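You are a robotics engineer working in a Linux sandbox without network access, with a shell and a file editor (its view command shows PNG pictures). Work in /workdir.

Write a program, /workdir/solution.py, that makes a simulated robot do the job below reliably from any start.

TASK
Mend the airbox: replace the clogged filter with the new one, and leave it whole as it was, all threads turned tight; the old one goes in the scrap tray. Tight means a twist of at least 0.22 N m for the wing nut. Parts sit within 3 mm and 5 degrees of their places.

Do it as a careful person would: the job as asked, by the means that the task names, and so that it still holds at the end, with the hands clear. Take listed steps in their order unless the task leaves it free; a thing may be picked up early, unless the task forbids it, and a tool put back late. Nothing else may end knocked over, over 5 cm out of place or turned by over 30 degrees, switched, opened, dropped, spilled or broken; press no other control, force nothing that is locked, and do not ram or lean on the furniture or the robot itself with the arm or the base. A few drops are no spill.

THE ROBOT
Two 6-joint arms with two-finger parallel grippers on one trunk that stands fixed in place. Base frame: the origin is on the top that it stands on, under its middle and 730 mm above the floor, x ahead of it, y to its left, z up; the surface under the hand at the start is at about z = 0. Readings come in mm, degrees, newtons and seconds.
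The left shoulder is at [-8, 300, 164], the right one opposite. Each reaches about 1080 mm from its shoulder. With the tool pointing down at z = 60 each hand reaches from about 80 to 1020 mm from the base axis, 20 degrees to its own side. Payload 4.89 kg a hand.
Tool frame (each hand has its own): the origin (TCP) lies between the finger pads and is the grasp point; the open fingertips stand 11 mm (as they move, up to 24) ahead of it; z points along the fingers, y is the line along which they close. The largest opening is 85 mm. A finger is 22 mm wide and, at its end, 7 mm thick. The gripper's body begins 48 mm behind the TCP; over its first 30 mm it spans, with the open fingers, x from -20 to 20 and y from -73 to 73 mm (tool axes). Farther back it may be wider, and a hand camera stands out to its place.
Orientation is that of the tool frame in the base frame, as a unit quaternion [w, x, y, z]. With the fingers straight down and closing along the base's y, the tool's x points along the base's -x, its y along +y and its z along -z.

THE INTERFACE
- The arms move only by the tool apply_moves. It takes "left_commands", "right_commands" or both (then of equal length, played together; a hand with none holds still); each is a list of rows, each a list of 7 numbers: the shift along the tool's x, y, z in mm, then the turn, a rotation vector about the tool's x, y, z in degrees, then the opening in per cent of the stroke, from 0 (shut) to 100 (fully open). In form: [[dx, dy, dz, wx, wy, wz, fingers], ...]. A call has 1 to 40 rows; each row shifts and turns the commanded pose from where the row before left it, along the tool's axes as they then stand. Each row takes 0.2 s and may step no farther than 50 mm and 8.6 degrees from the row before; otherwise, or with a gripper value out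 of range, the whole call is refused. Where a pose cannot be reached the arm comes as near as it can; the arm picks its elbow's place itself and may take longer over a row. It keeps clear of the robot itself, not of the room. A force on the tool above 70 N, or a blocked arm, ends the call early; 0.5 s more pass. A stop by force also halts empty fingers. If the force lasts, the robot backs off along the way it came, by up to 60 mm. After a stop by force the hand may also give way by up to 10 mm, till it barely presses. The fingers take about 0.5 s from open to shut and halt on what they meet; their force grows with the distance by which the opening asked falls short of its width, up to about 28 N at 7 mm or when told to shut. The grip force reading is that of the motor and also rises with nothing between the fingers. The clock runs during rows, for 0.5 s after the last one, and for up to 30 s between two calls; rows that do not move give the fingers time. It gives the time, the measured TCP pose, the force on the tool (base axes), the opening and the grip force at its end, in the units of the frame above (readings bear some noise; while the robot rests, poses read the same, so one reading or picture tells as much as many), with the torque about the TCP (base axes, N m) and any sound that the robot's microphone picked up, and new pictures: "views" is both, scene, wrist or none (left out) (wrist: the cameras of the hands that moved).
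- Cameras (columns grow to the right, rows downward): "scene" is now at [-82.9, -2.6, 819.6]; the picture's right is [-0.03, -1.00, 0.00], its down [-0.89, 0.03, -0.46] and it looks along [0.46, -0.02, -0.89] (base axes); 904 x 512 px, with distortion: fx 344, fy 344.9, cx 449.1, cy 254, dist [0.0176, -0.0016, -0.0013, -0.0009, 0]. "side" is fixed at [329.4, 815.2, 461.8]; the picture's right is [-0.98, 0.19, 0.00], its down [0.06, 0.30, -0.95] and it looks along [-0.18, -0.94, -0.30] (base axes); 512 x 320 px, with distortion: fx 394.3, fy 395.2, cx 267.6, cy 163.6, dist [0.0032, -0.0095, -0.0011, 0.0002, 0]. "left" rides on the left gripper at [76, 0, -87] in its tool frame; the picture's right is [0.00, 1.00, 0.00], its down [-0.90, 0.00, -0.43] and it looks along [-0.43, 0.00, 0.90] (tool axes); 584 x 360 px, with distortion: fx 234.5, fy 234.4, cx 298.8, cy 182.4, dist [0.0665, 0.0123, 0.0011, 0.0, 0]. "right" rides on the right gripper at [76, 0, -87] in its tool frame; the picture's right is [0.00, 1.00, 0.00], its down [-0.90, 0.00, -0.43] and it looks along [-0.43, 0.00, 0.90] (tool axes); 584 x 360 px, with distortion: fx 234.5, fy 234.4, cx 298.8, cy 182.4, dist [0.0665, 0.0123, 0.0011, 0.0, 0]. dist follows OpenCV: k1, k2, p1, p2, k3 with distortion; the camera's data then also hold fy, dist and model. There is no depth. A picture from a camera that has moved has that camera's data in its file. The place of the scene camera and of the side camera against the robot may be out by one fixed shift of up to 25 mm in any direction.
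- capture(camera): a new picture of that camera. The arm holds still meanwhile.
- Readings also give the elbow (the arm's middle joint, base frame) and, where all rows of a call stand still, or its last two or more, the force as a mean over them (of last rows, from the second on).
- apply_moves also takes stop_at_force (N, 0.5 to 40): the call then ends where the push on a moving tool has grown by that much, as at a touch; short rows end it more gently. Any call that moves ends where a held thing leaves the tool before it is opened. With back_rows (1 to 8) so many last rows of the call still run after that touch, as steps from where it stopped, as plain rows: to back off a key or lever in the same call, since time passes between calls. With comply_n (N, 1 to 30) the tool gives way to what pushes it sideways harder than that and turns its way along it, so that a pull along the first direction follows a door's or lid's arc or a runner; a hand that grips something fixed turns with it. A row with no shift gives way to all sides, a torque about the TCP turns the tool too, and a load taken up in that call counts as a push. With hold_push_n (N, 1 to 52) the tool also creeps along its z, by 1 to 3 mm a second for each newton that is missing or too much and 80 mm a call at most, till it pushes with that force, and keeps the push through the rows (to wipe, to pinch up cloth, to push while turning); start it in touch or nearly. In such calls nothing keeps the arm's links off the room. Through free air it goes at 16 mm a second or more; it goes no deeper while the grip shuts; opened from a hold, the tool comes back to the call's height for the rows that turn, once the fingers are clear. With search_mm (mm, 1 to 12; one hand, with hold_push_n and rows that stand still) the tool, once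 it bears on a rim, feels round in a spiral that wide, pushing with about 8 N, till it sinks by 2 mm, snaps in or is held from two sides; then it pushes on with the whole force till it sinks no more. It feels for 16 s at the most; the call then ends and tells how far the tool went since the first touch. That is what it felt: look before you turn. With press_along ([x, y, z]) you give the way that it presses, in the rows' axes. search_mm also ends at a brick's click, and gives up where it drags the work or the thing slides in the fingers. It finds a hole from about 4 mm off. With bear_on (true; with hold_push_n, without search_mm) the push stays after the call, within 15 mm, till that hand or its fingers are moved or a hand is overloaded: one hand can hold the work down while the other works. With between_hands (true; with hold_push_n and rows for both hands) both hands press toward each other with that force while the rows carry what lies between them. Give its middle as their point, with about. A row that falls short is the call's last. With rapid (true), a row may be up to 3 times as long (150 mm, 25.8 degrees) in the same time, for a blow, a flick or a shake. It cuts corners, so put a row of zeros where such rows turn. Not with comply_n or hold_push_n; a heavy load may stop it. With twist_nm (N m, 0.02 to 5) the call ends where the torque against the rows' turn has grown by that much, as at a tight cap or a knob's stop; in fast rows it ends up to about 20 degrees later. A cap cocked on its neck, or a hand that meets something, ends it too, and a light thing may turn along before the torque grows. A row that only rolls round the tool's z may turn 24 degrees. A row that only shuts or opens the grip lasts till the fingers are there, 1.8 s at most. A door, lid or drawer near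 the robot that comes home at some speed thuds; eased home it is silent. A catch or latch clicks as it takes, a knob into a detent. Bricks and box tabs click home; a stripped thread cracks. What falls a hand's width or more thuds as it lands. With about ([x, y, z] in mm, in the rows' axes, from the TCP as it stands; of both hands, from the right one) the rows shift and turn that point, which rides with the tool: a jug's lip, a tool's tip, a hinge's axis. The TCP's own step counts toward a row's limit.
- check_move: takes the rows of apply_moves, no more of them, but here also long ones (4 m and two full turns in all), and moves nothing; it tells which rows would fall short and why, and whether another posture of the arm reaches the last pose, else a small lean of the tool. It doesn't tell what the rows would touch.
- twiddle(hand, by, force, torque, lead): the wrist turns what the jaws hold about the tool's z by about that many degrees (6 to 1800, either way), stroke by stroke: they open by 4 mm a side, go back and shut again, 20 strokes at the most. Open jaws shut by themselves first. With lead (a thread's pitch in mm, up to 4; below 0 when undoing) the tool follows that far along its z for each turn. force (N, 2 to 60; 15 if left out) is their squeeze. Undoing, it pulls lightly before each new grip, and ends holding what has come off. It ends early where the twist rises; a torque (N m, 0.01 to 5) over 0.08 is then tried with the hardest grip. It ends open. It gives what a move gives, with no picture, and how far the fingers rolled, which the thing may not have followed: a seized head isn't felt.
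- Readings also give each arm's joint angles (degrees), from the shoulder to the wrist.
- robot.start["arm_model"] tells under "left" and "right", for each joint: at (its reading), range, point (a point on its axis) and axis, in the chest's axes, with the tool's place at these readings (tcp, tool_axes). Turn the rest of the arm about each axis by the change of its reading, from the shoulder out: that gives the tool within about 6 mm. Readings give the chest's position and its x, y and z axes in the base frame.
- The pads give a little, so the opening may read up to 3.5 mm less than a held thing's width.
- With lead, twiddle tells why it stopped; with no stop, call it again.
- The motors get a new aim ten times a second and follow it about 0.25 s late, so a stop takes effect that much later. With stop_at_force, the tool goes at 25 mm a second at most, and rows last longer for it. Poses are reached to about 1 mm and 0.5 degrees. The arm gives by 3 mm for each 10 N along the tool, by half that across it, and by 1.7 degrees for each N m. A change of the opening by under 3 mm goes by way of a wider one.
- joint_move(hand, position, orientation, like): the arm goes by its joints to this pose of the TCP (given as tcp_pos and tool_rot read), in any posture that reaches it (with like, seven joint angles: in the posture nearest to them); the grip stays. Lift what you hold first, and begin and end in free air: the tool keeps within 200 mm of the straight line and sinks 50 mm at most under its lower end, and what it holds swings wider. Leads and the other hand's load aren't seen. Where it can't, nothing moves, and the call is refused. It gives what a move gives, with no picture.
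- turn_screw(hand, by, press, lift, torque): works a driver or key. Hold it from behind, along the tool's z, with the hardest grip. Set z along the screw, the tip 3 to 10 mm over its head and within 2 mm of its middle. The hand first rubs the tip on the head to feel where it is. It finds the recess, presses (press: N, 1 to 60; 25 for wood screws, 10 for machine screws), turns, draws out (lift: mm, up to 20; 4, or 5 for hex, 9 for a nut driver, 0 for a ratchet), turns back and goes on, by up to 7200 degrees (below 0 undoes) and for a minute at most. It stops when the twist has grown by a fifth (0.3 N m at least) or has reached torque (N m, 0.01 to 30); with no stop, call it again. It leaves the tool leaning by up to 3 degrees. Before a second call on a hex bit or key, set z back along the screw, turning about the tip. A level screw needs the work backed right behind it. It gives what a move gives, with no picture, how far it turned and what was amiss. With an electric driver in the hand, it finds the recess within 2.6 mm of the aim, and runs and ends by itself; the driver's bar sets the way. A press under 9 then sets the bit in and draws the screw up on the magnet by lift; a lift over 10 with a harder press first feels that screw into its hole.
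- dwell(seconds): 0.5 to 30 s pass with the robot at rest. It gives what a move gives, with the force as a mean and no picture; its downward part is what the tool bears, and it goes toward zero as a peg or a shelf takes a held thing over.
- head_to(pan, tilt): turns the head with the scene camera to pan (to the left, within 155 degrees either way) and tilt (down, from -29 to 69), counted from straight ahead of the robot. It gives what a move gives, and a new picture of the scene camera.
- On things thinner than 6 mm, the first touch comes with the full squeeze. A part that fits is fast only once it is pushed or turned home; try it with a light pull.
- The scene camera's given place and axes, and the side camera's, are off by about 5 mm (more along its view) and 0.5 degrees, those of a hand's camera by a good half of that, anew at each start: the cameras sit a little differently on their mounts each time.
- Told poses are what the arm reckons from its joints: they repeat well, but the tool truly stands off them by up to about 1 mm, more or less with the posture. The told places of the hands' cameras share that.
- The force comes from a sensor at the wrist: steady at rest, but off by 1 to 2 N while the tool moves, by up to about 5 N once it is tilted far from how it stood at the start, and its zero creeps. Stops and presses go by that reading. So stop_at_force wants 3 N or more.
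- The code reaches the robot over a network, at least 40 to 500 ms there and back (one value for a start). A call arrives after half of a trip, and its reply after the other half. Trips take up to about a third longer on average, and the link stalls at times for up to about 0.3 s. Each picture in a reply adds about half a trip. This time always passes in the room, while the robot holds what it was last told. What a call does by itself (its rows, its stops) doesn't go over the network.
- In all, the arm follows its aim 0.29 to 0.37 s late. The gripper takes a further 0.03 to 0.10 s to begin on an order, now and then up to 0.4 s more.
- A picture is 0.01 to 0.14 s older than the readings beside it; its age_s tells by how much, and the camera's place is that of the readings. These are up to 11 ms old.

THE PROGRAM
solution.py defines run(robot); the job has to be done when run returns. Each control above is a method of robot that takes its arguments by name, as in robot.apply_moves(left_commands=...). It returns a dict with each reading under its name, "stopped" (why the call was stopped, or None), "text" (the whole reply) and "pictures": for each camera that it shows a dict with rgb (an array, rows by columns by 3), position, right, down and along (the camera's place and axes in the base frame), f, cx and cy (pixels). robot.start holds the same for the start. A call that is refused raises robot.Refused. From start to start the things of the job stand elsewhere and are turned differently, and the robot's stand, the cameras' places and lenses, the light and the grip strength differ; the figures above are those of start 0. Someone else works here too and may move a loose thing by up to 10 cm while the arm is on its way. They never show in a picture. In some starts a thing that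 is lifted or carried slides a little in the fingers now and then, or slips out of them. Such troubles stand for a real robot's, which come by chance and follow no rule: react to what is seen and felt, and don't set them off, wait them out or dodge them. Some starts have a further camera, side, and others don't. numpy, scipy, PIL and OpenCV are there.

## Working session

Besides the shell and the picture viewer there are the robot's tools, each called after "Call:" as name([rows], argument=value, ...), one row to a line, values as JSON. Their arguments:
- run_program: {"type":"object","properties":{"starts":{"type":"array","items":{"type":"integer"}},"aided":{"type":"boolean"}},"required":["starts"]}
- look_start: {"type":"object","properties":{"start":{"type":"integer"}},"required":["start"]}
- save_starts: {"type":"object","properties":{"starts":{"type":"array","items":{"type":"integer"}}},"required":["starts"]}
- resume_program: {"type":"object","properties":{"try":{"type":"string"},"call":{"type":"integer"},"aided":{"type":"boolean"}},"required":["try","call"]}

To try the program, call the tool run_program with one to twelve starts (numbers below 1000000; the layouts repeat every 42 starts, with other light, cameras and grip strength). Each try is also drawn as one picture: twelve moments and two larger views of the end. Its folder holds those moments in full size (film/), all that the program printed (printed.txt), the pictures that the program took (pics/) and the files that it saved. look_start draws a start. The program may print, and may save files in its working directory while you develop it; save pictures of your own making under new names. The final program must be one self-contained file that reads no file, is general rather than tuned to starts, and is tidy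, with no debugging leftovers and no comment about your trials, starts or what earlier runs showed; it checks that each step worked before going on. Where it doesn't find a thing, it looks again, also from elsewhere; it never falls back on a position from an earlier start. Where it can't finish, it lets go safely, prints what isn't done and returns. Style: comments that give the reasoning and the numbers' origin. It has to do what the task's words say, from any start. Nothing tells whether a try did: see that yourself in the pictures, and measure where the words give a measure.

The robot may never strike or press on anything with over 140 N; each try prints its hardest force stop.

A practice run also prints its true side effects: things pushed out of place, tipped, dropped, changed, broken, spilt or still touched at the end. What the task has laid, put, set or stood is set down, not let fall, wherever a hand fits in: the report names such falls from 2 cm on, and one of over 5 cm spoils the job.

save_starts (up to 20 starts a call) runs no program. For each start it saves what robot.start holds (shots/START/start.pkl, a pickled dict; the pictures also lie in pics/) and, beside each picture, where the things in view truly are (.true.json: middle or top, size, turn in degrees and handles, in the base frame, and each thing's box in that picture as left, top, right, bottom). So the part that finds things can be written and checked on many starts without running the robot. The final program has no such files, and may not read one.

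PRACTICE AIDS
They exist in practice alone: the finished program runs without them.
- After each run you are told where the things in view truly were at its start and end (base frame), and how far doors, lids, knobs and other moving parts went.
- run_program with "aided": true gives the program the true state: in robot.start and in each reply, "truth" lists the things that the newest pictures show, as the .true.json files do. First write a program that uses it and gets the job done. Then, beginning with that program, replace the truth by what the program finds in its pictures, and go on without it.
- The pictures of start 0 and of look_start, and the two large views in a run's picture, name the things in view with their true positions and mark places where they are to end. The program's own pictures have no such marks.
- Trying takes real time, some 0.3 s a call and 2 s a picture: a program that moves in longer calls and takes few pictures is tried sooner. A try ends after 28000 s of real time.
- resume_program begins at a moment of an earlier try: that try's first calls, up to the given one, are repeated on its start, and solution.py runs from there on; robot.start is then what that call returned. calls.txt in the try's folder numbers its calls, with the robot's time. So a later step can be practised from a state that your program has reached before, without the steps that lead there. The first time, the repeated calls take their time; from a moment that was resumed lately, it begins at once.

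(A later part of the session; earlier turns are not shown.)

```bash
cd /workdir && cat src/e_eyes.py
```

```text
# ---------------------------------------------------------------------------- seeing

# ln(R/G), ln(B/G) of the table; a little too red, so that the search for it passes the walls' colour by.
TABLE_TINT = np.array([0.30, -0.17])

# Each colour's range of ln(R/G), ln(B/G) and ln(brightness), all less the table's own.
RANGES = {RED: [(0.28, 2.0), (0.14, 0.6), (-3, 1)], ORANGE: [(0.4, 1.5), (-1.0, -0.16), (-3, 1)],
          YELLOW: [(-0.1, 0.25), (-1.2, -0.22), (-3, 1)], BROWN: [(0.04, 0.12), (0.05, 0.11), (-1.2, 0.15)],
          BLACK: [(-0.25, -0.06), (0.03, 0.2), (-4, -0.45)], BLUE: [(-0.8, -0.36), (0.38, 0.8), (-1.2, 0.4)],
          PAPER: [(-0.2, -0.09), (0.06, 0.14), (0.1, 1.5)], TABLE: [(-0.02, 0.02), (-0.02, 0.02), (-0.6, 0.3)],
          METAL: [(-0.25, -0.07), (0.07, 0.25), (-1.0, 1.5)], HOLLOW: [(-0.25, 0.4), (-1.2, 0.2), (-4, -0.1)]}
FRINGE = np.float32([0.03, 0.03, 0.12])    # how softly the ranges end
GRAIN = 4.0                                # the squared slope that a picture's noise alone gives


def camera_pose(picture):
    return Pose(np.array(picture["position"]), np.column_stack([picture[name] for name in ("right", "down", "along")]))


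def sample(image, u, v):
    if not u.size:
        return np.zeros(u.shape + image.shape[2:])
    return cv2.remap(image, u.reshape(-1, u.shape[-1]), v.reshape(-1, v.shape[-1]),
                     cv2.INTER_LINEAR).reshape(u.shape + image.shape[2:])


class View:
    """One picture from a hand's camera, which truly sits `offset` (tool axes) off its told place."""

    def __init__(self, picture, tool, width, offset, links, page, table):
        self.picture, self.tool, self.offset = picture, tool, offset
        self.axes = camera_pose(picture).R
        rgb = picture["rgb"].astype(np.float32)
        self.open = np.float32(~self.hidden_by(self.fingers(width)))
        self.blocked, self.page = self.hidden_by(self.discs(links)), self.hidden_by(page)
        logs = np.log(cv2.GaussianBlur(rgb, (0, 0), 0.8) + 6)
        tint = np.dstack([logs[..., 0] - logs[..., 1], logs[..., 2] - logs[..., 1], logs.mean(axis=2)])
        self.table = self.table_colour(tint[self.open > 0][::7], table)
        self.tint = tint - self.table
        self.slopes = [self.structure(rgb, blur) for blur in (1.0, 2.5)]
        self.maps = {}

    @property
    def position(self):
        return self.picture["position"] + self.tool.R @ self.offset

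    def project(self, P):
        x, y, z = np.moveaxis((P - self.position).astype(np.float32) @ self.axes.astype(np.float32), -1, 0)
        z = np.maximum(z, 0.4 * np.hypot(x, y) + 1e-3)      # what is behind the camera lands far outside
        x, y = x / z, y / z
        k1, k2, p1, p2, k3 = map(float, self.picture["dist"])
        rr = np.minimum(x * x + y * y, 2.5)
        gain = 1 + rr * (k1 + rr * (k2 + rr * k3)) + 2 * (p1 * y + p2 * x)
        return (float(self.picture["cx"]) + float(self.picture["f"]) * (x * gain + p2 * rr),
                float(self.picture["cy"]) + float(self.picture["fy"]) * (y * gain + p1 * rr))

    def hidden_by(self, solids):
        """Where in the picture there is one of these convex solids, each given by points."""
        mask = np.zeros(self.picture["rgb"].shape[:2], np.uint8)
        for points in solids:
            cv2.fillConvexPoly(mask, cv2.convexHull(np.column_stack(self.project(points)).astype(np.int32)), 1)
        return mask > 0

    def fingers(self, width):
        """The pads, their links and the gripper's body."""
        tip, inner = fingertip(width), width / 2 - 0.5
        pad = [*product((-12, 12), (inner, inner + 9), (tip + 1, tip - 38))]
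        link = [*product((-14, 9), (inner + 3, inner + 24), (tip - 34,)), *product((-20, 15), (inner, 75), (-55,))]
        body = [*product((-30, 20), (0, 75), (-53, -80))]
        return [self.tool.p + np.multiply(corners, [1, s, 1]) @ self.tool.R.T
                for corners in (pad, link, body) for s in (1, -1)]

    def discs(self, chain):
        """The outlines of those balls that are before the camera."""
        ring = np.array([level(h) for h in range(0, 360, 30)])
        return [ball[:3] + ball[3] * Rotation.align_vectors([ray], [UP])[0].apply(ring)
                for ball, ray in zip(chain, chain[:, :3] - self.position) if unit(ray) @ self.axes[:, 2] > 0.4]

    @staticmethod
    def table_colour(tints, colour):
        """The common colour next to the one expected."""
        for reach in (0.05, 0.035, 0.025, 0.02, 0.02, 0.02, 0.02, 0.02):
            weights = np.exp(-0.5 * np.sum((tints[:, :2] - colour[:2]) ** 2, axis=1) / reach ** 2) + 1e-12
            colour = weights @ tints / weights.sum()
        return colour.astype(np.float32)

    @staticmethod
    def structure(rgb, blur):
        """The products of the slopes in u and v, summed over the colours."""
        smooth = blur * cv2.GaussianBlur(rgb, (0, 0), blur)
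        du, dv = np.gradient(smooth, axis=1), np.gradient(smooth, axis=0)
        return np.dstack([(du * du).sum(axis=2), (du * dv).sum(axis=2), (dv * dv).sum(axis=2)])

    def likeness(self, colour):
        low, high = np.float32(RANGES[colour]).T
        return np.exp(-0.5 * (((self.tint - np.clip(self.tint, low, high)) / FRINGE) ** 2).sum(axis=2))

    def evidence(self, colour):
        """From -1 (not this colour) to 1; 0 behind the hand."""
        if colour not in self.maps:
            like = self.likeness(colour)
            if colour == PAPER:            # the carpet is as white, but has no red drawings on it
                red = self.likeness(RED)
                near = [cv2.dilate(cv2.blur(x, (5, 5)), np.ones((81, 81), np.uint8)) for x in (like, red)]
                like = np.maximum(like, red) * near[0] * near[1]
            self.maps[colour] = np.where(self.blocked, like, 2 * like - 1) * self.open
            if colour == METAL:            # leaflet, robot and carpet are as pale; only the carpet is that wide
                wide = cv2.dilate(cv2.erode(like, np.ones((35, 35), np.uint8)), np.ones((49, 49), np.uint8))
                self.maps[colour][self.page | self.blocked | (wide > 0.5)] = 0
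        return self.maps[colour]

    def coverage(self, shape, p, R, count):
        """For each of many poses, how well the shape's colours are there and end with it, up to 1."""
        spots, normals, colours = shape.spots[:count], shape.normals[:count], shape.colours[:count]
        rays = np.einsum("si,sij->sj", self.position - p, R)[:, None] - spots
        cosines = np.einsum("sni,ni->sn", rays, normals) / np.linalg.norm(rays, axis=2)
        facing, grazing = np.maximum(cosines, 0), np.maximum(1 - np.abs(cosines) / 0.6, 0)
        shown = np.minimum(facing.mean(axis=1) / 0.22, 1)      # a sheet seen edge-on tells little
        if METAL in colours:               # its upright faces only mirror what it stands on
            facing = facing * np.clip(1.5 * R[:, 2] @ normals.T, 0.1, 1)

        def mean_evidence(points, weights, least):
            u, v = self.project(p[:, None] + points @ R.transpose(0, 2, 1))
            seen = np.zeros(u.shape)
            for colour in set(colours):
                own = colours == colour
                seen[:, own] = sample(self.evidence(colour), u[:, own], v[:, own])
            return (weights * np.maximum(seen, least)).sum(axis=1) / (weights.sum(axis=1) + 0.01)
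        # A wider patch of the same colour would also fill a halo just outside the outline.
        halo = spots + normals * shape.size / 7
        return 1.25 * shown * (mean_evidence(spots, facing, -1) - 0.7 * mean_evidence(halo, grazing, 0))

    def contour(self, shape, pose):
        """The shape's edges that show from here: places (own frame), normals and lengths in the picture."""
        rays = (self.position - pose.p) @ pose.R - shape.edges
        fronts = (np.einsum("nki,ni->nk", shape.flanks, rays) > 0).sum(axis=1)
        shown = shape.ridge & (fronts == 1) | shape.crease & (fronts == 2)
        ends = shape.edges[shown] + np.multiply.outer([-0.5, 0.5], shape.spans[shown])
        u, v = self.project(pose.p + ends @ pose.R.T)
        du, dv = u[1] - u[0], v[1] - v[0]
        length = np.hypot(du, dv) + 1e-6
        return shape.edges[shown], -dv / length, du / length, length * sample(self.open, u, v).min(axis=0)

    def sharpness(self, contour, p, R, blur):
        """For poses near the contour's, the mean of ln(slope across its edges / slope along them)."""
        edges, a, b, weights = contour
        if not weights.any():
            return np.zeros(len(p))
        slopes = sample(self.slopes[blur], *self.project(p[:, None] + edges @ R.transpose(0, 2, 1)))
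        across = np.einsum("snk,kn->sn", slopes, [a * a, 2 * a * b, b * b])
        along = slopes[..., 0] + slopes[..., 2] - across
        return 0.5 * np.log((across + GRAIN) / (along + GRAIN)) @ weights / (weights.sum() + 20)

    def outline_score(self, shape, pose):
        return self.sharpness(self.contour(shape, pose), pose.p[None], pose.R[None], 0)[0]


def coverage(shape, views, p, R, count=150):
    """A view that shows the thing counts in full; one that doesn't may be blocked, and counts less."""
    scores = np.array([view.coverage(shape, p, R, count) for view in views])
    return np.where(scores > 0, scores, 0.3 * scores).sum(axis=0)


def refine(shape, views, pose, spread, rounds, fine, frame=None, caution=0.0):
    """Improve a pose by the cross-entropy method: by the colours, or if `fine` by the edges.

    `spread` tells how unsure are the shift and the turn in `frame` (base axes at the shape's
    middle if left out) and, if it goes on, the camera's offset. `caution` is what a change by
    the spread costs. Gives the pose and the change of that offset.
    """
    spread = np.pad(np.array(spread, float), (0, 9 - len(spread)))
    rng, mean, root = np.random.default_rng(0), np.zeros(9), np.diag(spread)
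    pivot, axes = frame or (shape.middle_at(pose), np.eye(3))

    def poses(trials):
        turns = Rotation.from_rotvec(trials[:, 3:6] @ axes.T, degrees=True).as_matrix()
        return pivot + trials[:, :3] @ axes.T + turns @ (pose.p - pivot), turns @ pose.R
    for done in range(rounds):
        steps = np.vstack([np.zeros(9), rng.standard_normal((47, 9)) @ root])
        trials = mean + steps
        p, R = poses(trials)
        early = done < rounds // 3
        score = -caution * np.sum((trials / (spread + 1e-9)) ** 2, axis=1)
        if early or not fine:
            score += coverage(shape, views, p, R)
        for view in views if fine else ():
            shifted = p - trials[:, 6:] @ view.tool.R.T
            score += view.sharpness(view.contour(shape, Pose(shifted[0], R[0])), shifted, R, int(early))
        elite = steps[np.argsort(-score)[:8]]
        mean = mean + elite.mean(axis=0)
        root = np.linalg.qr(np.vstack([math.sqrt(0.4) * root, math.sqrt(0.6 / 8) * elite]), mode="r")
    p, R = poses(mean[None])
    return Pose(p[0], R[0]), mean[6:]


def certainty(shape, views, pose):
    """Colours times edges, summed over the views: about 1 for each that shows it well."""
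    total = 0.0
    for view in views:
        colours = view.coverage(shape, pose.p[None], pose.R[None], 300)[0]
        total += colours * (max(view.outline_score(shape, pose), 0.0) if colours > 0 else 0.15)
    return total


def grid(middle, reach, step):
    """Points on the table within `reach`."""
    ticks = np.arange(-(reach // step), reach // step + 1) * step
    points = np.array([(x, y, 0.0) for x, y in product(ticks, ticks) if math.hypot(x, y) <= reach])
    return points + at_height(middle, 0)


def locate(shape, views, middles, attitudes, spread, tries=6):
    """The best (certainty, pose) that starts with the shape's middle at one of these places.

    `attitudes` are (axes, height to add). The likeliest few, no two alike, are refined.
    """
    guesses = []
    for R, height in attitudes:
        p = middles + height * UP - R @ shape.middle
        for count, keep in ((30, 100), (200, 20)):
            scores = coverage(shape, views, p, np.broadcast_to(R, (len(p), 3, 3)), count)
            best = np.argsort(-scores)[:keep]
            p, scores = p[best], scores[best]
        guesses += [(score, Pose(place, R)) for score, place in zip(scores, p)]
    chosen = []
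    for _, pose in sorted(guesses, key=lambda guess: -guess[0]):
        twins = [other for other in chosen
                 if np.linalg.norm(shape.middle_at(pose) - shape.middle_at(other)) < shape.size / 2]
        novel = all(angle_between(pose.R, other.R) > 40 for other in twins)
        if novel and len(chosen) < tries and len(twins) < tries // 2:
            chosen.append(pose)
    found = []
    for pose in chosen:
        rough, _ = refine(shape, views, pose, spread, 9, fine=False)
        pose, _ = refine(shape, views, rough, 0.7 * np.array(spread), 21, fine=True)
        found.append((certainty(shape, views, pose), pose))
    return max(found, key=lambda item: item[0])


def squared_up(pose, yaw):
    """A round part's pose with its x axis at this yaw, or if it lies, with its y axis level."""
    z = pose.R[:, 2]
    y = unit(np.cross(z, level(yaw)) if abs(z[2]) > 0.9 else np.cross(UP, z))
    return Pose(pose.p, np.column_stack([np.cross(y, z), y, z]))


def end_for_end(pose):
    return compose(pose, Pose(FILTER_H * UP, turn(level(0), 180)))


def right_way_round(shape, views, pose):
    """A filter's outline is the same end for end, but its top is closed and its foot a ring round a hollow."""
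    rings = np.array([[r * level(h) for h in range(0, 360, 15)] for r in (9.5, 21.5)])
    for view, z in product(views if HOLLOW in shape.colours else (), (0.0, FILTER_H)):
        end = pose.p + z * pose.R[:, 2]
        u, v = view.project(end + rings @ pose.R.T)
        if unit(view.position - end) @ unit(end - shape.middle_at(pose)) > 0.4 and sample(view.open, u, v).mean() > 0.8:
            inner, outer = np.median(sample(view.tint, u, v), axis=1)
            closed = np.linalg.norm(inner - outer) < 0.35      # under 0.15 on the top, over 0.7 on the foot
            return pose if closed == (z > 0) else end_for_end(pose)
    return pose


class Eyes:
    """Finds the things with the hands' cameras, whose places are known far better than the others'."""

    def __init__(self, robot, arms):
        self.robot, self.arms = robot, arms
        pictures = robot.start["pictures"]
        self.mounts = {arm.side: compose(inverse(camera_pose(pictures[arm.side])), arm.pose) for arm in arms}
        self.offsets = {arm.side: np.zeros(3) for arm in arms}
        self.page = []                     # the leaflet's points, once it is found
        self.table_tint = TABLE_TINT
        self.overview = [self.view(arm, pictures[arm.side]) for arm in arms]     # the views of the whole table

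    def view(self, arm, picture):
        """The tool's pose is taken from the camera's: the arm may have crept since its last reading."""
        links = [MAST] + [base_balls(each.side, posture(each.side, each.aim)) for each in self.arms]
        tool = compose(camera_pose(picture), self.mounts[arm.side])
        return View(picture, tool, arm.width, self.offsets[arm.side], np.vstack(links), self.page, self.table_tint)

    def look(self, arm):
        return self.view(arm, self.robot.capture(camera=arm.side)["pictures"][arm.side])

    def find_standing(self, shape, z, least, yaws=(0,)):
        """Where on the whole table a thing stands, by the overview; None if that is less sure than `least`."""
        step = min(shape.size / 5, 40)
        spread = (step / 2, step / 2, 0, 0, 0, (yaws[-1] - yaws[0]) / len(yaws) / 2)
        attitudes = [(turn(UP, yaw), z + shape.middle[2]) for yaw in yaws]
        sure, pose = locate(shape, self.overview, grid((150, 0), 680, step), attitudes, spread)
        return pose if sure > least else None

    def find_leaflet(self):
        """None if it does not show well, which it does from anywhere before the robot."""
        shape = leaflet_shape()
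        pose = self.find_standing(shape, 0.0, 1.4, range(0, 360, 20))
        if pose:
            self.page = [pose.p + (shape.middle + 1.03 * (shape.edges - shape.middle)) @ pose.R.T]
        return pose

    def find_stud(self, cover, nut, views):
        """The nut's pose, exactly, from views at opposite rolls. These also tell how the camera sits and sees."""
        self.table_tint = np.median([view.table for view in views], axis=0)
        rough, _ = refine(cover.shape, views, cover.pose, (6, 6), 9, fine=False)
        shape, offset, fits = cover_shape(in_dish=True), views[0].offset, []     # the views share that array
        for depth in range(-6, 7, 3):      # along the line of sight, one rim can be taken for the next
            pose, offset[:] = rough, depth * views[0].axes[:, 2] @ views[0].tool.R
            for size in (2.5, 1.0):
                pose, change = refine(shape, views, pose, (size, size, 0, 0, 0, 0, size, size, size), 30,
                                      fine=True, caution=0.002)
                offset += change
            fits.append((sum(view.outline_score(shape, pose) for view in views), pose, offset.copy()))
        _, pose, offset[:] = max(fits, key=lambda fit: fit[0])
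        nuts = [upright(pose.p, COVER_TOP, yaw) for yaw in range(0, 180, 3)]     # it mirrors the red: go by its edges
        edges = [np.mean([view.outline_score(nut.shape, each) for view in views]) for each in nuts]
        if max(edges) < 0.4 or certainty(cover.shape, views, pose) < 0.2 * len(views):     # half of what is usual
            raise Trouble("cover and wing nut are not where they seemed to be")
        return nuts[np.argmax(edges)]

    def find_table(self):
        """The least and the greatest x and y of the table top, on which the robot stands square."""
        points = np.array([[(x, y, 0.0) for x in range(-800, 801, 10)] for y in range(-800, 801, 10)])
        votes = sum(sample(view.likeness(TABLE) * view.open, *view.project(points)) > 0.7 for view in self.overview)
        bare = points[cv2.morphologyEx(np.uint8(votes > 1), cv2.MORPH_OPEN, np.ones((7, 7), np.uint8)) > 0, :2]
        if not len(bare):
            raise Trouble("the table does not show")
        return bare.min(axis=0), bare.max(axis=0)

    def find_fallen(self, part, views, places, stud, hint):
        """(certainty, pose) of a part that rests at one of these places, on the airbox, or as `hint` has it."""
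        shape, step = part.shape, part.shape.size / 6
        attitudes = [(R, shape.rest_height(R)) for R in part.attitudes]
        found = [locate(shape, views, places, attitudes, (step / 2, step / 2, 0, 0, 0, 8), 10),
                 (certainty(shape, views, hint), hint)]
        if min(apart(place, stud) for place in places) < 2 * step:
            perches = np.vstack([grid(stud, 16, 4) + z * UP for z in np.arange(part.seat_z, STUD_TOP + 5, 4.0)])
            found.append(locate(shape, views, perches, [(R, z) for R, z in attitudes if R[2, 2] > 0.9],
                                (2, 2, 2, 3, 3, 8)))
        sure, pose = max(found, key=lambda item: item[0])
        propped = pose
        for size in (2.0, 1.0):
            spread = np.repeat([size, math.degrees(2 * size / shape.size)], 3)
            propped, _ = refine(shape, views, propped, spread, 24, fine=True, caution=0.004)
        # Left free to tilt, the small nut fits up to a third better even where it lies flat.
        if certainty(shape, views, propped) > (1.35 if METAL in shape.colours else 1.0) * sure:
            sure, pose = certainty(shape, views, propped), propped
        return sure, right_way_round(shape, views, pose)

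    def find_again(self, part, view, on_stud):
        """(certainty, pose) of a part that may sit higher on the stud, or have been pushed along the table."""
        shape, before = part.shape, part.pose
        middle, step = shape.middle_at(before), shape.size / 8
        turns = range(-80, 81, 20) if METAL in shape.colours or tilt_of(before) > 8 else [0]
        spread = (1, 1, 8) if on_stud else (step / 2, step / 2, 0, 0, 0, 8 * (len(turns) > 1))
        pose, _ = refine(shape, [view], before, np.multiply(spread, 0.6), 24, fine=True, caution=0.002)
        sure = certainty(shape, [view], pose)
        if METAL in shape.colours:         # it may mirror the table; its edges still give over 0.7, bare table 0.2
            sure = max(sure, view.outline_score(shape, pose) - 0.35)
        found = [(sure + 0.1, pose)]       # a tie goes to the old place
        if not on_stud:                    # it is pushed by 100 mm at most
            found.append(locate(shape, [view], grid(middle, 110, step),
                                [(turn(UP, yaw) @ before.R, middle[2]) for yaw in turns], spread, 8))
        sure, pose = max(found, key=lambda item: item[0])
        return sure, right_way_round(shape, [view], pose)

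    def in_hand(self, part, view, grip):
        """(certainty, grip) of a held part: it can slide and swivel along the pads, but not across."""
        tool, found = view.tool, []
        for slide in (0.0, 6.0, 14.0, -8.0):
            pose = raised(compose(tool, grip), -slide)
            pose, _ = refine(part.shape, [view], pose, (1.2, 0.6, 3, 0, 3), 39, fine=True,
                             frame=backed_off(tool, -12), caution=0.01)
            seen = compose(inverse(tool), pose)
            found.append((certainty(part.shape, [view], pose) - 0.004 * abs(slide),
                          Pose(np.array([seen.p[0], grip.p[1], seen.p[2]]), seen.R)))
        return max(found, key=lambda item: item[0])
```

```bash
cd /workdir && cat src/f_job.py
```

```text
# ---------------------------------------------------------------------------- the job

HOVER = 55.0                       # from this far back the hand looks at a part before it takes it
OVER_STUD = STUD_TOP + 22          # a part may hang 12 mm lower than it did and still pass over it
AROUND_WINGS = 2 * NUT_R + 9        # the opening at which the fingers can swing round the nut
SLANT = 63.0                       # the most that the hand leans from the vertical
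AWKWARD = 30.0                     # what a grip that cannot stand a fallen part up is marked down by, in mm of room
STANDING = upright((0, 0))
SEEN = 0.3                         # the least certainty of one close view: a good one gives 0.5 to 1.2
TIGHT = 0.42                       # N m: about twice the 0.22 asked, as the reading is good to 0.05


class Job:
    def __init__(self, robot):
        self.arms = [Arm(robot, side) for side in MIRROR]
        self.arm = self.idle = None
        self.eyes = Eyes(robot, self.arms)
        self.parts = self.nut, self.cover, self.old, self.new = new_parts()
        self.stud = self.tray = self.leaflet = self.table = None
        self.grip = None           # the held part's pose in the tool frame
        self.taken_as = None       # and its axes before it was taken
        self.laid_at = []          # where fallen parts were laid down for a better grip
        self.cover_yaw = 0.0
        self.rear = None           # the x behind which the elbow must not swing

    def steps(self):
        return [("find the airbox and the tray", self.survey),
                ("take the wing nut off", lambda: self.bring(self.nut, self.set_aside)),
                ("take the cover off", lambda: self.bring(self.cover, self.set_aside)),
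                ("put the clogged filter in the tray", lambda: self.bring(self.old, self.scrap)),
                ("fit the new filter", lambda: self.bring(self.new, self.fit)),
                ("fit the cover", lambda: self.bring(self.cover, self.fit)),
                ("screw the wing nut on tight", lambda: self.bring(self.nut, self.screw_on))]

    # ---- the room

    @property
    def plate(self):
        """The airbox's base; its x runs toward the tray, on whose side the bracket stands."""
        return upright(self.stud, 0.0, heading_of(self.tray.p - self.stud))

    def on_ground(self, places):
        """These places on what lies under them: the table, the airbox's base or the tray's floor."""
        heights = [np.where(box(foot, size)(places * [1, 1, 0] + UP) < 0, z, 0.0)
                   for foot, size, z in ((self.plate, PLATE_SIZE, PLATE_SIZE[2]), (self.tray, TRAY_SIZE, TRAY_FLOOR))]
        return np.column_stack([places[:, :2], sum(heights)])

    def obstacles(self, *without):
        found = [balls(MAST), self.idle.as_obstacle(), lambda P: P[:, 0] - self.rear]
        if "airbox" not in without:        # the bracket with its pipe, the dish and the stud
            found += [box(compose(self.plate, upright((24, 0))), (86, 68, 72)),
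                      drum(upright(self.stud, 62), 48, 22), drum(upright(self.stud), 3, STUD_TOP)]
        found += [part.obstacle() for part in self.parts if part.pose and part not in without]
        found.append((walls if "tray" in without else box)(self.tray, TRAY_SIZE))
        if self.leaflet:
            found.append(lectern(self.leaflet))
        return found

    def on_stud(self, part):
        return apart(part.pose.p, self.stud) < 12 and part.pose.p[2] > part.seat_z - 6

    def stack(self):
        return [part for part in self.parts if part.pose and self.on_stud(part)]

    def over_stud(self, z, roll):
        return rolled_to(self.arm.side, at_height(self.stud, z), -UP, roll)

    def free_spots(self, part, radii, toward):
        """Places on the table round the airbox: those with room, far from its edges and near `toward` first."""
        spots = np.array([at_height(self.stud, 0) + r * level(h) for r in radii for h in range(0, 360, 10)])
        feet = [drum(upright(foot), 170, 200) for foot in SHOULDER.values()]
        plate = box(self.plate, PLATE_SIZE)
        free = np.min([obstacle(spots + 10 * UP) for obstacle in [*self.obstacles(), plate, *feet]], axis=0)
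        inland = np.minimum(spots[:, :2] - self.table[0], self.table[1] - spots[:, :2]).min(axis=1)
        # A dropped part bounces up to 110 mm, and then it may roll.
        merit = (np.minimum(free - part.radius, 60) + np.interp(inland, (0, 140, 200), (0, 170, 200))
                 - 0.15 * np.linalg.norm(spots - at_height(toward, 0), axis=1))
        in_sight = spots[:, 0] > 90        # the cameras see little behind the shoulders
        usable = (free > part.radius) & (inland > part.radius + 20) & in_sight
        return spots[usable][np.argsort(-merit[usable])]

    def survey(self):
        """Both hands look round from over the table; then one arm makes way and the other finds the stud."""
        eyes = self.eyes
        for x, rolls in ((340, (-100, 80)), (320, (160, -20)), (440, (-100, 80))):
            for arm in sorted(self.arms, key=lambda arm: abs(arm.aim.p[1])):
                others = [balls(MAST)] + [other.as_obstacle() for other in self.arms if other is not arm]
                m = MIRROR[arm.side]
                for roll in rolls:
                    arm.travel(rolled_to(arm.side, np.array([x, -230 * m, 480]), -UP, roll * m), others)
                    eyes.overview.append(eyes.look(arm))
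            airbox = eyes.find_standing(self.cover.shape, SEAT_Z, 0.5)
            self.tray = eyes.find_standing(tray_shape(), 0.0, 1.0, range(0, 180, 45))
            if airbox and self.tray:
                break
        else:
            raise Trouble("they are nowhere to be seen")
        self.stud, self.leaflet = airbox.p, eyes.find_leaflet()
        self.stack_up(0.0)
        self.arm, self.idle = self.arms if self.tray.p[1] > self.stud[1] else self.arms[::-1]
        self.limit_backswing()
        heading = posture(self.idle.side, self.idle.aim).heading
        self.idle.travel(self.idle.folded(heading), [balls(MAST), self.arm.as_obstacle()])
        self.make_way()
        views = self.look_twice(self.stud, 300) + self.look_twice(self.stud, 215)
        if not views:
            raise Trouble("the airbox is out of reach")
        nut = eyes.find_stud(self.cover, self.nut, views)
        self.stud, self.cover_yaw = nut.p, heading_of(nut.R[:, 0])
        self.stack_up(self.cover_yaw)
        eyes.overview += views
        self.leaflet, self.table = self.leaflet or eyes.find_leaflet(), eyes.find_table()
        self.new.pose = eyes.find_standing(self.new.shape, 0.0, 0.5)

    def limit_backswing(self):
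        """A wall or post may stand unseen behind the robot, so the elbow gets only the room that it needs.

        It swings farthest back over the tray; leaning the hand outward there saves 60 mm.
        """
        side = self.arm.side
        leant = pointing_down(heading_of(self.tray.p - SHOULDER[side]), self.old.lean)
        chain = base_balls(side, posture(side, Pose(at_height(self.tray.p, 130), leant)))
        self.rear = min((chain[:, 0] - chain[:, 3]).min(), -150) - ROOM - 8     # the shoulder itself needs 150

    def stack_up(self, yaw):
        for part in (self.nut, self.cover, self.old):
            part.pose = upright(self.stud, part.seat_z, yaw)

    def make_way(self, part=None):
        """Turn the folded arm, no farther than the airbox and this part need, and not into the leaflet."""
        idle, sense = self.idle, MIRROR[self.idle.side]
        start = posture(idle.side, idle.aim).heading
        airbox = [drum(upright(self.stud), 135, 330), drum(upright(self.stud), 85, 600)]

        def leaflet_gap(heading):
            if not self.leaflet:
                return ROOM
            return min(ROOM, idle.clearance(idle.folded(heading), [lectern(self.leaflet)], 0.0))

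        def merit(heading):
            room = idle.clearance(idle.folded(heading), airbox, 0.0) - 4
            if part:
                in_the_way = [idle.as_obstacle(idle.folded(heading))]
                room = min([room] + [m for m, _ in self.grasps(part, part.pose, in_the_way)[:1]])
            return min(room, ROOM + 6) - 0.04 * abs(heading - start)
        outward = [h for h in sense * np.arange(0, -151, -15.0)
                   if min(map(leaflet_gap, np.linspace(start, h, 12))) > leaflet_gap(start) - 2]
        best = max([start, *outward], key=merit)
        if best != start:
            idle.follow([idle.folded(h) for h in np.linspace(start, best, int(abs(best - start) / 6) + 2)[1:]])

    # ---- looking for a part

    def look_twice(self, xy, height):
        """Two views from over a place, at opposite rolls and as near as there is room for; or none."""
        arm, obstacles = self.arm, self.obstacles()
        arm.opening = STROKE
        offsets = sorted((aside + rise * UP for aside in ASIDE for rise in np.arange(0, CEILING - height, 40)),
                         key=lambda offset: np.linalg.norm(offset * [1.5, 1.5, 1]))
        pairs = ([rolled_to(arm.side, at_height(xy, height) + offset, -UP, r)
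                  for r in sorted((roll, roll - 180), key=lambda r: abs(r - arm.roll))]
                 for offset, roll in product(offsets, (90, 45, 135, 10)))
        roomy = (pair for pair in pairs if all(arm.clearance(pose, obstacles) > ROOM / 2 for pose in pair))
        for pair in islice(roomy, 6):
            views = [self.eyes.look(arm) for pose in pair if arm.try_travel(pose, obstacles)]
            if len(views) == 2:
                return views
        return []

    def look_closely(self, part, pose):
        """Check a part's rough pose from near by, and keep the exact one. True if it is there."""
        middle = part.shape.middle_at(pose)
        part.pose = pose
        views, part.pose = self.look_twice(middle, middle[2] + part.radius + 60), None
        if not views:
            return False
        places = self.on_ground(grid(middle, part.radius, part.radius / 4))
        sure, pose = self.eyes.find_fallen(part, views, places, self.stud, pose)
        if sure < 1.5 * SEEN:
            return False
        if tilt_of(pose) < 10:             # then it stands, and most likely on the stud or on the table
            middle, z = part.shape.middle_at(pose), pose.p[2]
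            threaded = apart(middle, self.stud) < 5 and z > part.seat_z - 6
            pose = upright(self.stud if threaded else middle, z * (z > 2.5), heading_of(pose.R[:, 0]))
        part.pose = pose
        return True

    def search(self, part, last_seen):
        """Look for a lost part: where it was last seen, then all round the airbox and the tray."""
        ring = [self.stud + r * level(h) for r, step in ((150, 90), (330, 45)) for h in range(0, 360, step)]
        refuted = []
        for station in [last_seen.p, self.tray.p, *(spot for spot in ring if spot[0] > 0)]:
            views = self.look_twice(station, 250)
            for _ in range(2 if views else 0):
                places = self.on_ground(grid(station, 200, part.shape.size / 6))
                for wrong in refuted:
                    places = places[np.hypot(*(places - wrong)[:, :2].T) > part.radius]
                sure, pose = self.eyes.find_fallen(part, views, places, self.stud, upright(self.stud, part.seat_z))
                if sure < 0.7 * SEEN:
                    break
                if self.look_closely(part, pose):
                    if part is not self.nut:
                        part.pose = squared_up(part.pose, heading_of(last_seen.R[:, 0]))
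                    return
                refuted.append(part.shape.middle_at(pose))
        raise Trouble("it is nowhere to be seen")

    def has_moved(self, part, slack=0.0):
        """Look whether the part is where it is thought to be."""
        before, on_stud = part.pose, self.on_stud(part)
        sure, pose = self.eyes.find_again(part, self.eyes.look(self.arm), on_stud)
        if sure < SEEN:
            if part.misses > 1:            # each search has found it again, so it is only hidden from here
                return False
            raise Trouble("it is no longer there")
        if part is not self.nut:
            before, pose = (squared_up(each, heading_of(before.R[:, 0])) for each in (before, pose))
        shift = np.linalg.norm(part.shape.middle_at(pose) - part.shape.middle_at(before))
        # One view places a standing part to 1.5 mm; the nut, a fallen part or a height on the stud only to 3.5 mm.
        rough = on_stud or part is self.nut or tilt_of(before) > 8
        if shift < (4.0 if rough else 2.0) + slack and angle_between(pose.R, before.R) < 8 + slack:
            return False
        part.pose = pose
        if part is self.nut and not self.look_closely(part, pose):
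            raise Trouble("it is no longer there")
        return True

    # ---- taking and carrying

    def bring(self, part, finish):
        """Take the part and finish with it; if that goes wrong, see where it is now and begin anew."""
        last_seen = upright(self.stud)
        for _ in range(20):
            if part.pose is None:
                self.search(part, last_seen)
            try:
                self.take(part)
                return finish(part)
            except Trouble as trouble:
                print(f"{part.name}: {trouble}")
                part.misses += 1
                last_seen = self.let_go(part)
        raise Trouble(f"the {part.name} could not be handled")

    def let_go(self, part):
        """Get the hand empty and clear; what it still holds is set down. Tells where the part was last."""
        arm = self.arm
        if self.grip and arm.width > EMPTY:
            with suppress(Trouble):
                self.lift(part)
                self.set_aside(part)
                return part.pose
        if self.grip and arm.width > EMPTY:
            with suppress(Trouble):
                arm.feel(raised(arm.aim, -arm.aim.p[2]), 2.0)
        last_seen = part.pose or (self.held_at() if self.grip else arm.aim)
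        self.hold(part, None)
        arm.set_fingers(min(STROKE, arm.width + 22))
        if arm.aim.p[2] < 230 and arm.accepts([backed_off(arm.aim, HOVER + 20)]):
            arm.follow(arm.line(backed_off(arm.aim, HOVER), 5.0), stop_at_force=8.0)
        return last_seen

    def grasps(self, part, pose, obstacles, pinch=None):
        """(merit, tool pose) for a part at `pose`, the best first: with room, little lean and a slack wrist."""
        arm, pinch, found = self.arm, pinch or part.pinch_at(pose), []
        for yaw, lean in product(pinch.yaws, pinch.leans):
            tool = compose(pose, pinch_pose(pinch, yaw, lean))
            joints, slant = posture(arm.side, tool), 180 - tilt_of(tool)
            if joints.sound and slant < SLANT and abs(tool.R[2, 1]) < 0.3 + 0.4 * (pose.p[2] > 70):
                cost = 0.02 * abs(joints.roll) + 0.3 * max(abs(lean), slant)
                if tilt_of(pose) > FALLEN:         # with other leans, wrist or camera would meet the table
< truncated lines 272-353 >
...) - foot[2]
        if self.arm.feel(raised(self.arm.aim, max(rise, 15.0)), 5.0, 8.0):
            raise Trouble("it is caught")

    def regard(self, part):
        """See how the part sits in the fingers: it may slide at any time. They hide most of the nut."""
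        if part is not self.nut:
            sure, grip = self.eyes.in_hand(part, self.eyes.look(self.arm), self.grip)
            if sure > SEEN:
                self.hold(part, grip)

    def tool_for(self, place):
        """The tool pose that has the held part at this place."""
        return compose(place, inverse(self.grip))

    def held_at(self):
        return compose(self.arm.pose, self.grip)

    def placings(self, xy, heights, obstacles, rest=STANDING, wanted=None):
        """(merit, pose) for the held part at rest at xy, the best first. The hand needs room at all heights."""
        ranked = []
        for yaw in np.arange(0, 360, 30) + (wanted or 0):
            places = [compose(upright(xy, z, yaw), rest) for z in heights]
            tools = [self.tool_for(place) for place in places]
            if 180 - tilt_of(tools[0]) > SLANT + 5:
                return []
            tools.append(backed_off(tools[0], HOVER))
            room = min(self.arm.clearance(tool, obstacles, self.arm.width + 22) for tool in tools)
            if room > 0:
                turning = abs(posture(self.arm.side, tools[0]).roll - self.arm.roll)
                ranked.append((min(room, ROOM + 8) - 0.02 * turning + 10 * (yaw == wanted), places[0]))
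        return sorted(ranked, key=lambda item: -item[0])

    def carry(self, part, place, over):
        """Carry the held part to `over` mm above a place. False if there is no way there and down.

        It could drop and roll, so it is high only between the stud and a free spot beside the airbox.
        """
        arm, goal, obstacles = self.arm, raised(place, over), self.obstacles()
        low, high = sorted((arm.aim, self.tool_for(goal)), key=lambda tool: tool.p[2])
        if high.p[2] - low.p[2] > 100:
            lead = at_height(high.R @ self.grip.p, 0)
            for spot in self.free_spots(part, [part.radius + 102], low.p):
                foot, top = (Pose(at_height(spot, z) - lead, high.R) for z in (low.p[2] + 5, high.p[2]))
                if (all(arm.clearance(tool, obstacles) > ROOM for tool in (foot, between(foot, top, 0.5), top))
                        and any(arm.routes(low, foot, obstacles, foot.p[2] + 30)) and arm.try_travel(foot, obstacles)):
                    self.regard(part)
                    break
        down = self.tool_for(raised(place, -10.0))
        return arm.try_travel(self.tool_for(goal), obstacles, [down, backed_off(down, HOVER + 20)])

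    # ---- putting down

    def stand(self, part, place):
        """Set the held part down at `place`, over which it hangs."""
        arm = self.arm
        self.regard(part)
        arm.shift(self.tool_for(raised(place, 18.0)))
        if not arm.feel(self.tool_for(raised(place, -20.0)), 1.0):
            raise Trouble("nothing is under it")
        self.release(part, Pose(at_height(self.held_at().p, place.p[2]), place.R))

    def release(self, part, pose):
        arm = self.arm
        self.hold(part, None)
        part.pose = pose
        arm.set_fingers(min(STROKE, arm.width + 22))
        arm.shift(backed_off(arm.aim, HOVER))

    def rests(self, part):
        """The ways to put the held part down: standing or, where its grip does not allow that, tipped over.

        The nut is tipped only so far that it rocks onto its foot, or else laid as it lay.
        """
        angle = 25 if part is self.nut else 90
        tipped = min((turn(self.grip.R[1], sense * angle) for sense in (1, -1)), key=lambda R: R[2] @ self.grip.R[2])
        shape = part.shape
        return [STANDING] + [Pose(shape.rest_height(R) * UP - R @ shape.middle, R) for R in (tipped, self.taken_as)]

    def side_places(self, part):
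        """Poses for it on free table, near the airbox if that can be: those with room first, then tighter ones."""
        obstacles = self.obstacles()
        near, far = (self.free_spots(part, radii, self.stud) for radii in (range(170, 311, 20), range(330, 451, 20)))
        if part is self.nut and self.cover in self.stack() and self.old in self.stack():
            near = sorted(near, key=lambda spot: -min(apart(spot, near[0]), 130))     # the best is kept for the cover

        def is_handy(place):
            """Whether the next grip can stand it up. No place is tried twice."""
            return (all(apart(part.shape.middle_at(place), spot) > 45 for spot in self.laid_at)
                    and any(merit > -AWKWARD / 2 for merit, _ in self.grasps(part, place, obstacles)))
        for rest, spots in product(self.rests(part), (near, far)):
            lying, tight = tilt_of(rest) > FALLEN, []
            for spot in spots:
                options = self.placings(spot, (0, 45), obstacles, rest)
                for merit, place in islice((each for each in options[:6] if not lying or is_handy(each[1])), 1):
                    if merit > ROOM:
                        yield place
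                    else:
                        tight.append((merit, place))
            yield from (place for _, place in sorted(tight, key=lambda option: -option[0]))

    def set_aside(self, part):
        for place in self.side_places(part):
            if self.carry(part, place, 35.0):
                self.stand(part, place)
                if tilt_of(place) < FALLEN:
                    part.pose = upright(part.pose.p, 0.0, heading_of(place.R[:, 0]))
                else:
                    self.laid_at.append(part.shape.middle_at(place))
                self.has_moved(part)
                return
        raise Trouble("there is no free place for it")

    def scrap(self, part):
        """Put it in the tray, a little off the middle if that gives the arm more room."""
        spots = [self.tray.p] + [self.tray.p + 20 * level(h) for h in range(0, 360, 45)]
        for rest in self.rests(part):
            options = [(merit - 0.1 * apart(spot, self.tray.p), place) for spot in spots
                       for merit, place in self.placings(spot, (TRAY_FLOOR, 50), self.obstacles("tray"), rest)[:2]]
            for _, place in sorted(options, key=lambda option: -option[0]):
                if self.carry(part, place, 44.0):
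                    self.stand(part, place)
                    if self.has_moved(part) and apart(part.shape.middle_at(part.pose), self.tray.p) > 45:
                        raise Trouble("it is not in the tray")
                    return
        raise Trouble("the tray is out of reach")

    # ---- the stud

    def fit(self, part):
        """Put filter or cover over the stud and onto its seat."""
        if self.grip.R[2, 2] > -0.87:          # held more than 30 degrees askew
            raise Trouble("it needs a better grip")
        options = self.placings(self.stud, (part.seat_z, OVER_STUD), self.obstacles("airbox", *self.stack()),
                                wanted=self.cover_yaw if part is self.cover else None)
        for _, seat in options:
            if self.carry(part, seat, OVER_STUD - part.seat_z):
                break
        else:
            raise Trouble("it cannot be brought over the stud as it is held")
        self.find_hole(part, seat)
        self.find_seat(part, seat)
        self.release(part, seat)
        if self.has_moved(part) and part.pose.p[2] > part.seat_z:
            raise Trouble("it is not on its seat")
        part.pose = seat

    def threaded(self, part, seat, z, along=0.0, across=0.0):
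        """The tool pose with the part's hole on the stud's axis, and its foot swung along and across the pads."""
        x, y, _ = self.arm.aim.R.T
        R = turn(y * along - x * across, math.degrees(1 / part.roof)) @ seat.R
        return self.tool_for(Pose(at_height(self.stud, z + part.roof) - part.roof * R[:, 2], R))

    def find_hole(self, part, seat):
        """Lower the part till the stud's tip is in its hole, which has 1 mm of play."""
        arm, meets = self.arm, STUD_TOP - part.roof
        for _ in range(4):
            blocked = arm.feel(self.threaded(part, seat, meets + 14), 4.0, 4.0)
            self.regard(part)
            arm.settle(self.threaded(part, seat, self.held_at().p[2] + 10 if blocked else meets + 8))
            if blocked:
                continue
            if not arm.feel(self.threaded(part, seat, meets - 5), 0.5):
                return
            arm.follow([], rest=10, hold_push_n=4, search_mm=4, press_along=arm.downward)
            self.regard(part)
            if self.held_at().p[2] < meets - 4:
                return
        raise Trouble("the stud does not find its hole")

    def find_seat(self, part, seat):
        """The foot has 1 mm of play too, round the dish's boss or within its rim, which are 6 mm high."""
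        arm = self.arm
        for swing in ((0, 0), (1.5, 0), (-1.5, 0), (0, 1.5), (0, -1.5), (3, 0), (-3, 0)):
            if any(swing):
                arm.shift(self.threaded(part, seat, part.seat_z + 9, *swing), rest=1)
            arm.feel(self.threaded(part, seat, part.seat_z - 8, *swing), 1.2)
            self.regard(part)
            if self.held_at().p[2] < part.seat_z + 3:
                return
        raise Trouble("it does not go down on its seat")

    def shut_on_hub(self):
        arm, width = self.arm, self.nut.pinch.width
        arm.set_fingers(0.0)
        if abs(arm.width - width) > 2.5:
            raise Trouble(f"the fingers shut to {arm.width} mm instead of {width}")

    def grip_anew(self, z, roll):
        """Swing the open fingers back round the nut and shut them again."""
        arm = self.arm
        arm.set_fingers(AROUND_WINGS)
        arm.spin(roll - arm.roll)
        arm.settle(self.over_stud(z, roll))
        self.shut_on_hub()

    def is_on_thread(self):
        """Pull 2.5 mm, which is some 5 N if the nut holds; a free nut comes along."""
        arm, before = self.arm, self.arm.pose.p[2]
        arm.shift(raised(arm.aim, 2.5), rest=3)
        held = arm.pose.p[2] - before < 0.9
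        if held:
            arm.shift(raised(arm.aim, -2.0))
        return held

    def unscrew(self):
        """Undo the nut and lift it off."""
        arm, nut = self.arm, self.nut
        pinch = pinch_pose(nut.pinch, 0, 0)
        z = min(max(nut.pose.p[2], COVER_TOP), STUD_TOP) + pinch.p[2]
        roll = wrap(posture(arm.side, compose(nut.pose, pinch)).roll + 80, 180) - 80
        arm.opening = AROUND_WINGS
        arm.travel(self.over_stud(z + 30, roll), self.obstacles())
        arm.settle(self.over_stud(z + 25, roll))
        if arm.feel(self.over_stud(z, roll), 4.0, 5.0):
            raise Trouble("the fingers met something on their way down")
        arm.settle(self.over_stud(z, roll))
        self.shut_on_hub()
        if self.is_on_thread():            # one that only sits on the stud's tip would jam if it were turned
            self.run_off(z, STUD_TOP + pinch.p[2])
        self.hold(nut, inverse(pinch))
        arm.shift(raised(arm.aim, OVER_STUD + 5 - self.held_at().p[2]))

    def run_off(self, z, top):
        """Half turns till the nut is free, while the hand rises from z to `top`. They also show the stud's axis."""
        arm, middles = self.arm, []
        for stroke in range(16):           # the stud stands out by 5 turns
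            start = arm.pose.p
            arm.spin(90 - arm.roll, rest=3)
            if stroke:
                middles.append((start + arm.pose.p) / 2)
                self.stud = np.mean(middles[-5:], axis=0)
            if not self.is_on_thread():
                arm.spin(75, rise=1.5)     # the thread's last turn still hooks it till then
                if not arm.feel(raised(arm.aim, 10), 1.0, 4.0):
                    break
                arm.spin(-75)
            z = min(z + PITCH / 2, top)
            self.grip_anew(z, -90)
        else:
            raise Trouble("it does not come off")
        for part in self.stack():
            part.pose = Pose(at_height(self.stud, part.pose.p[2]), part.pose.R)

    def screw_on(self, nut):
        """Start the nut on the thread, run it down in half turns and tighten it."""
        arm, reach = self.arm, pinch_pose(nut.pinch, 0, 0).p[2]
        self.start_thread(nut)
        self.hold(nut, None)
        for stroke in range(1, 16):
            self.grip_anew(max(STUD_TOP - PITCH / 2 * (stroke + 1), COVER_TOP) + reach, 90)
            slack = arm.twist
            if not arm.spin(-180, step=15, twist_nm=0.12):
                break
        if stroke < 7:                         # of the 9 that bring it down on the cover
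            raise Trouble("it binds before it is down")
        # The twist rises by 0.016 N m a degree.
        while arm.twist - slack < TIGHT and arm.roll > 6 - ROLL_LIMIT:
            arm.spin(-5, rest=3)
        if arm.twist - slack < TIGHT:
            raise Trouble("it does not get tight")
        print(f"The wing nut is tightened to {arm.twist - slack:.2f} N m.")
        arm.set_fingers(AROUND_WINGS)
        arm.shift(raised(arm.aim, 100))
        nut.pose = upright(self.stud, nut.seat_z)

    def start_thread(self, nut):
        """Set the held nut on the stud's tip and give it half a turn."""
        arm = self.arm

        def at(z, astray=0.0):
            """The hand upright and wound up for a stroke, with the nut's foot on the stud's axis."""
            over = self.over_stud(z, 90)
            return Pose(over.p - over.R @ (self.grip.p + [astray, 0, 0]), over.R)

        def check_grip():
            if self.grip.R[2, 2] > -0.99 or abs(arm.width - nut.pinch.width) > 2.5:      # askew, or off its hub
                raise Trouble("it needs a better grip")
        check_grip()
        if not self.carry(nut, compose(at(STUD_TOP), self.grip), 28.0):
            raise Trouble("it cannot be brought over the stud")
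        # The stud draws it in from 1.5 mm off. Along the pads it may have slid farther than that.
        for astray in (0.0, 1.8, -1.8):
            arm.spin(90 - arm.roll)
            check_grip()
            arm.settle(at(STUD_TOP + 8, astray))
            if not arm.feel(at(STUD_TOP - 6, astray), 0.3):
                raise Trouble("it missed the stud")
            arm.shift(raised(arm.aim, -0.7))   # 2 N, to keep it on the thread's start
            arm.spin(-180, rest=3)
            if self.is_on_thread():
                return
            arm.shift(raised(arm.aim, 6))
        raise Trouble("it does not take the thread")


def run(robot):
    job = Job(robot)
    steps = job.steps()
    for index, (_, step) in enumerate(steps):
        try:
            step()
        except Trouble as trouble:
            print(f"Stopped: {trouble}. Not done: " + "; ".join(name for name, _ in steps[index:]))
            return
    print("The airbox is mended.")
```

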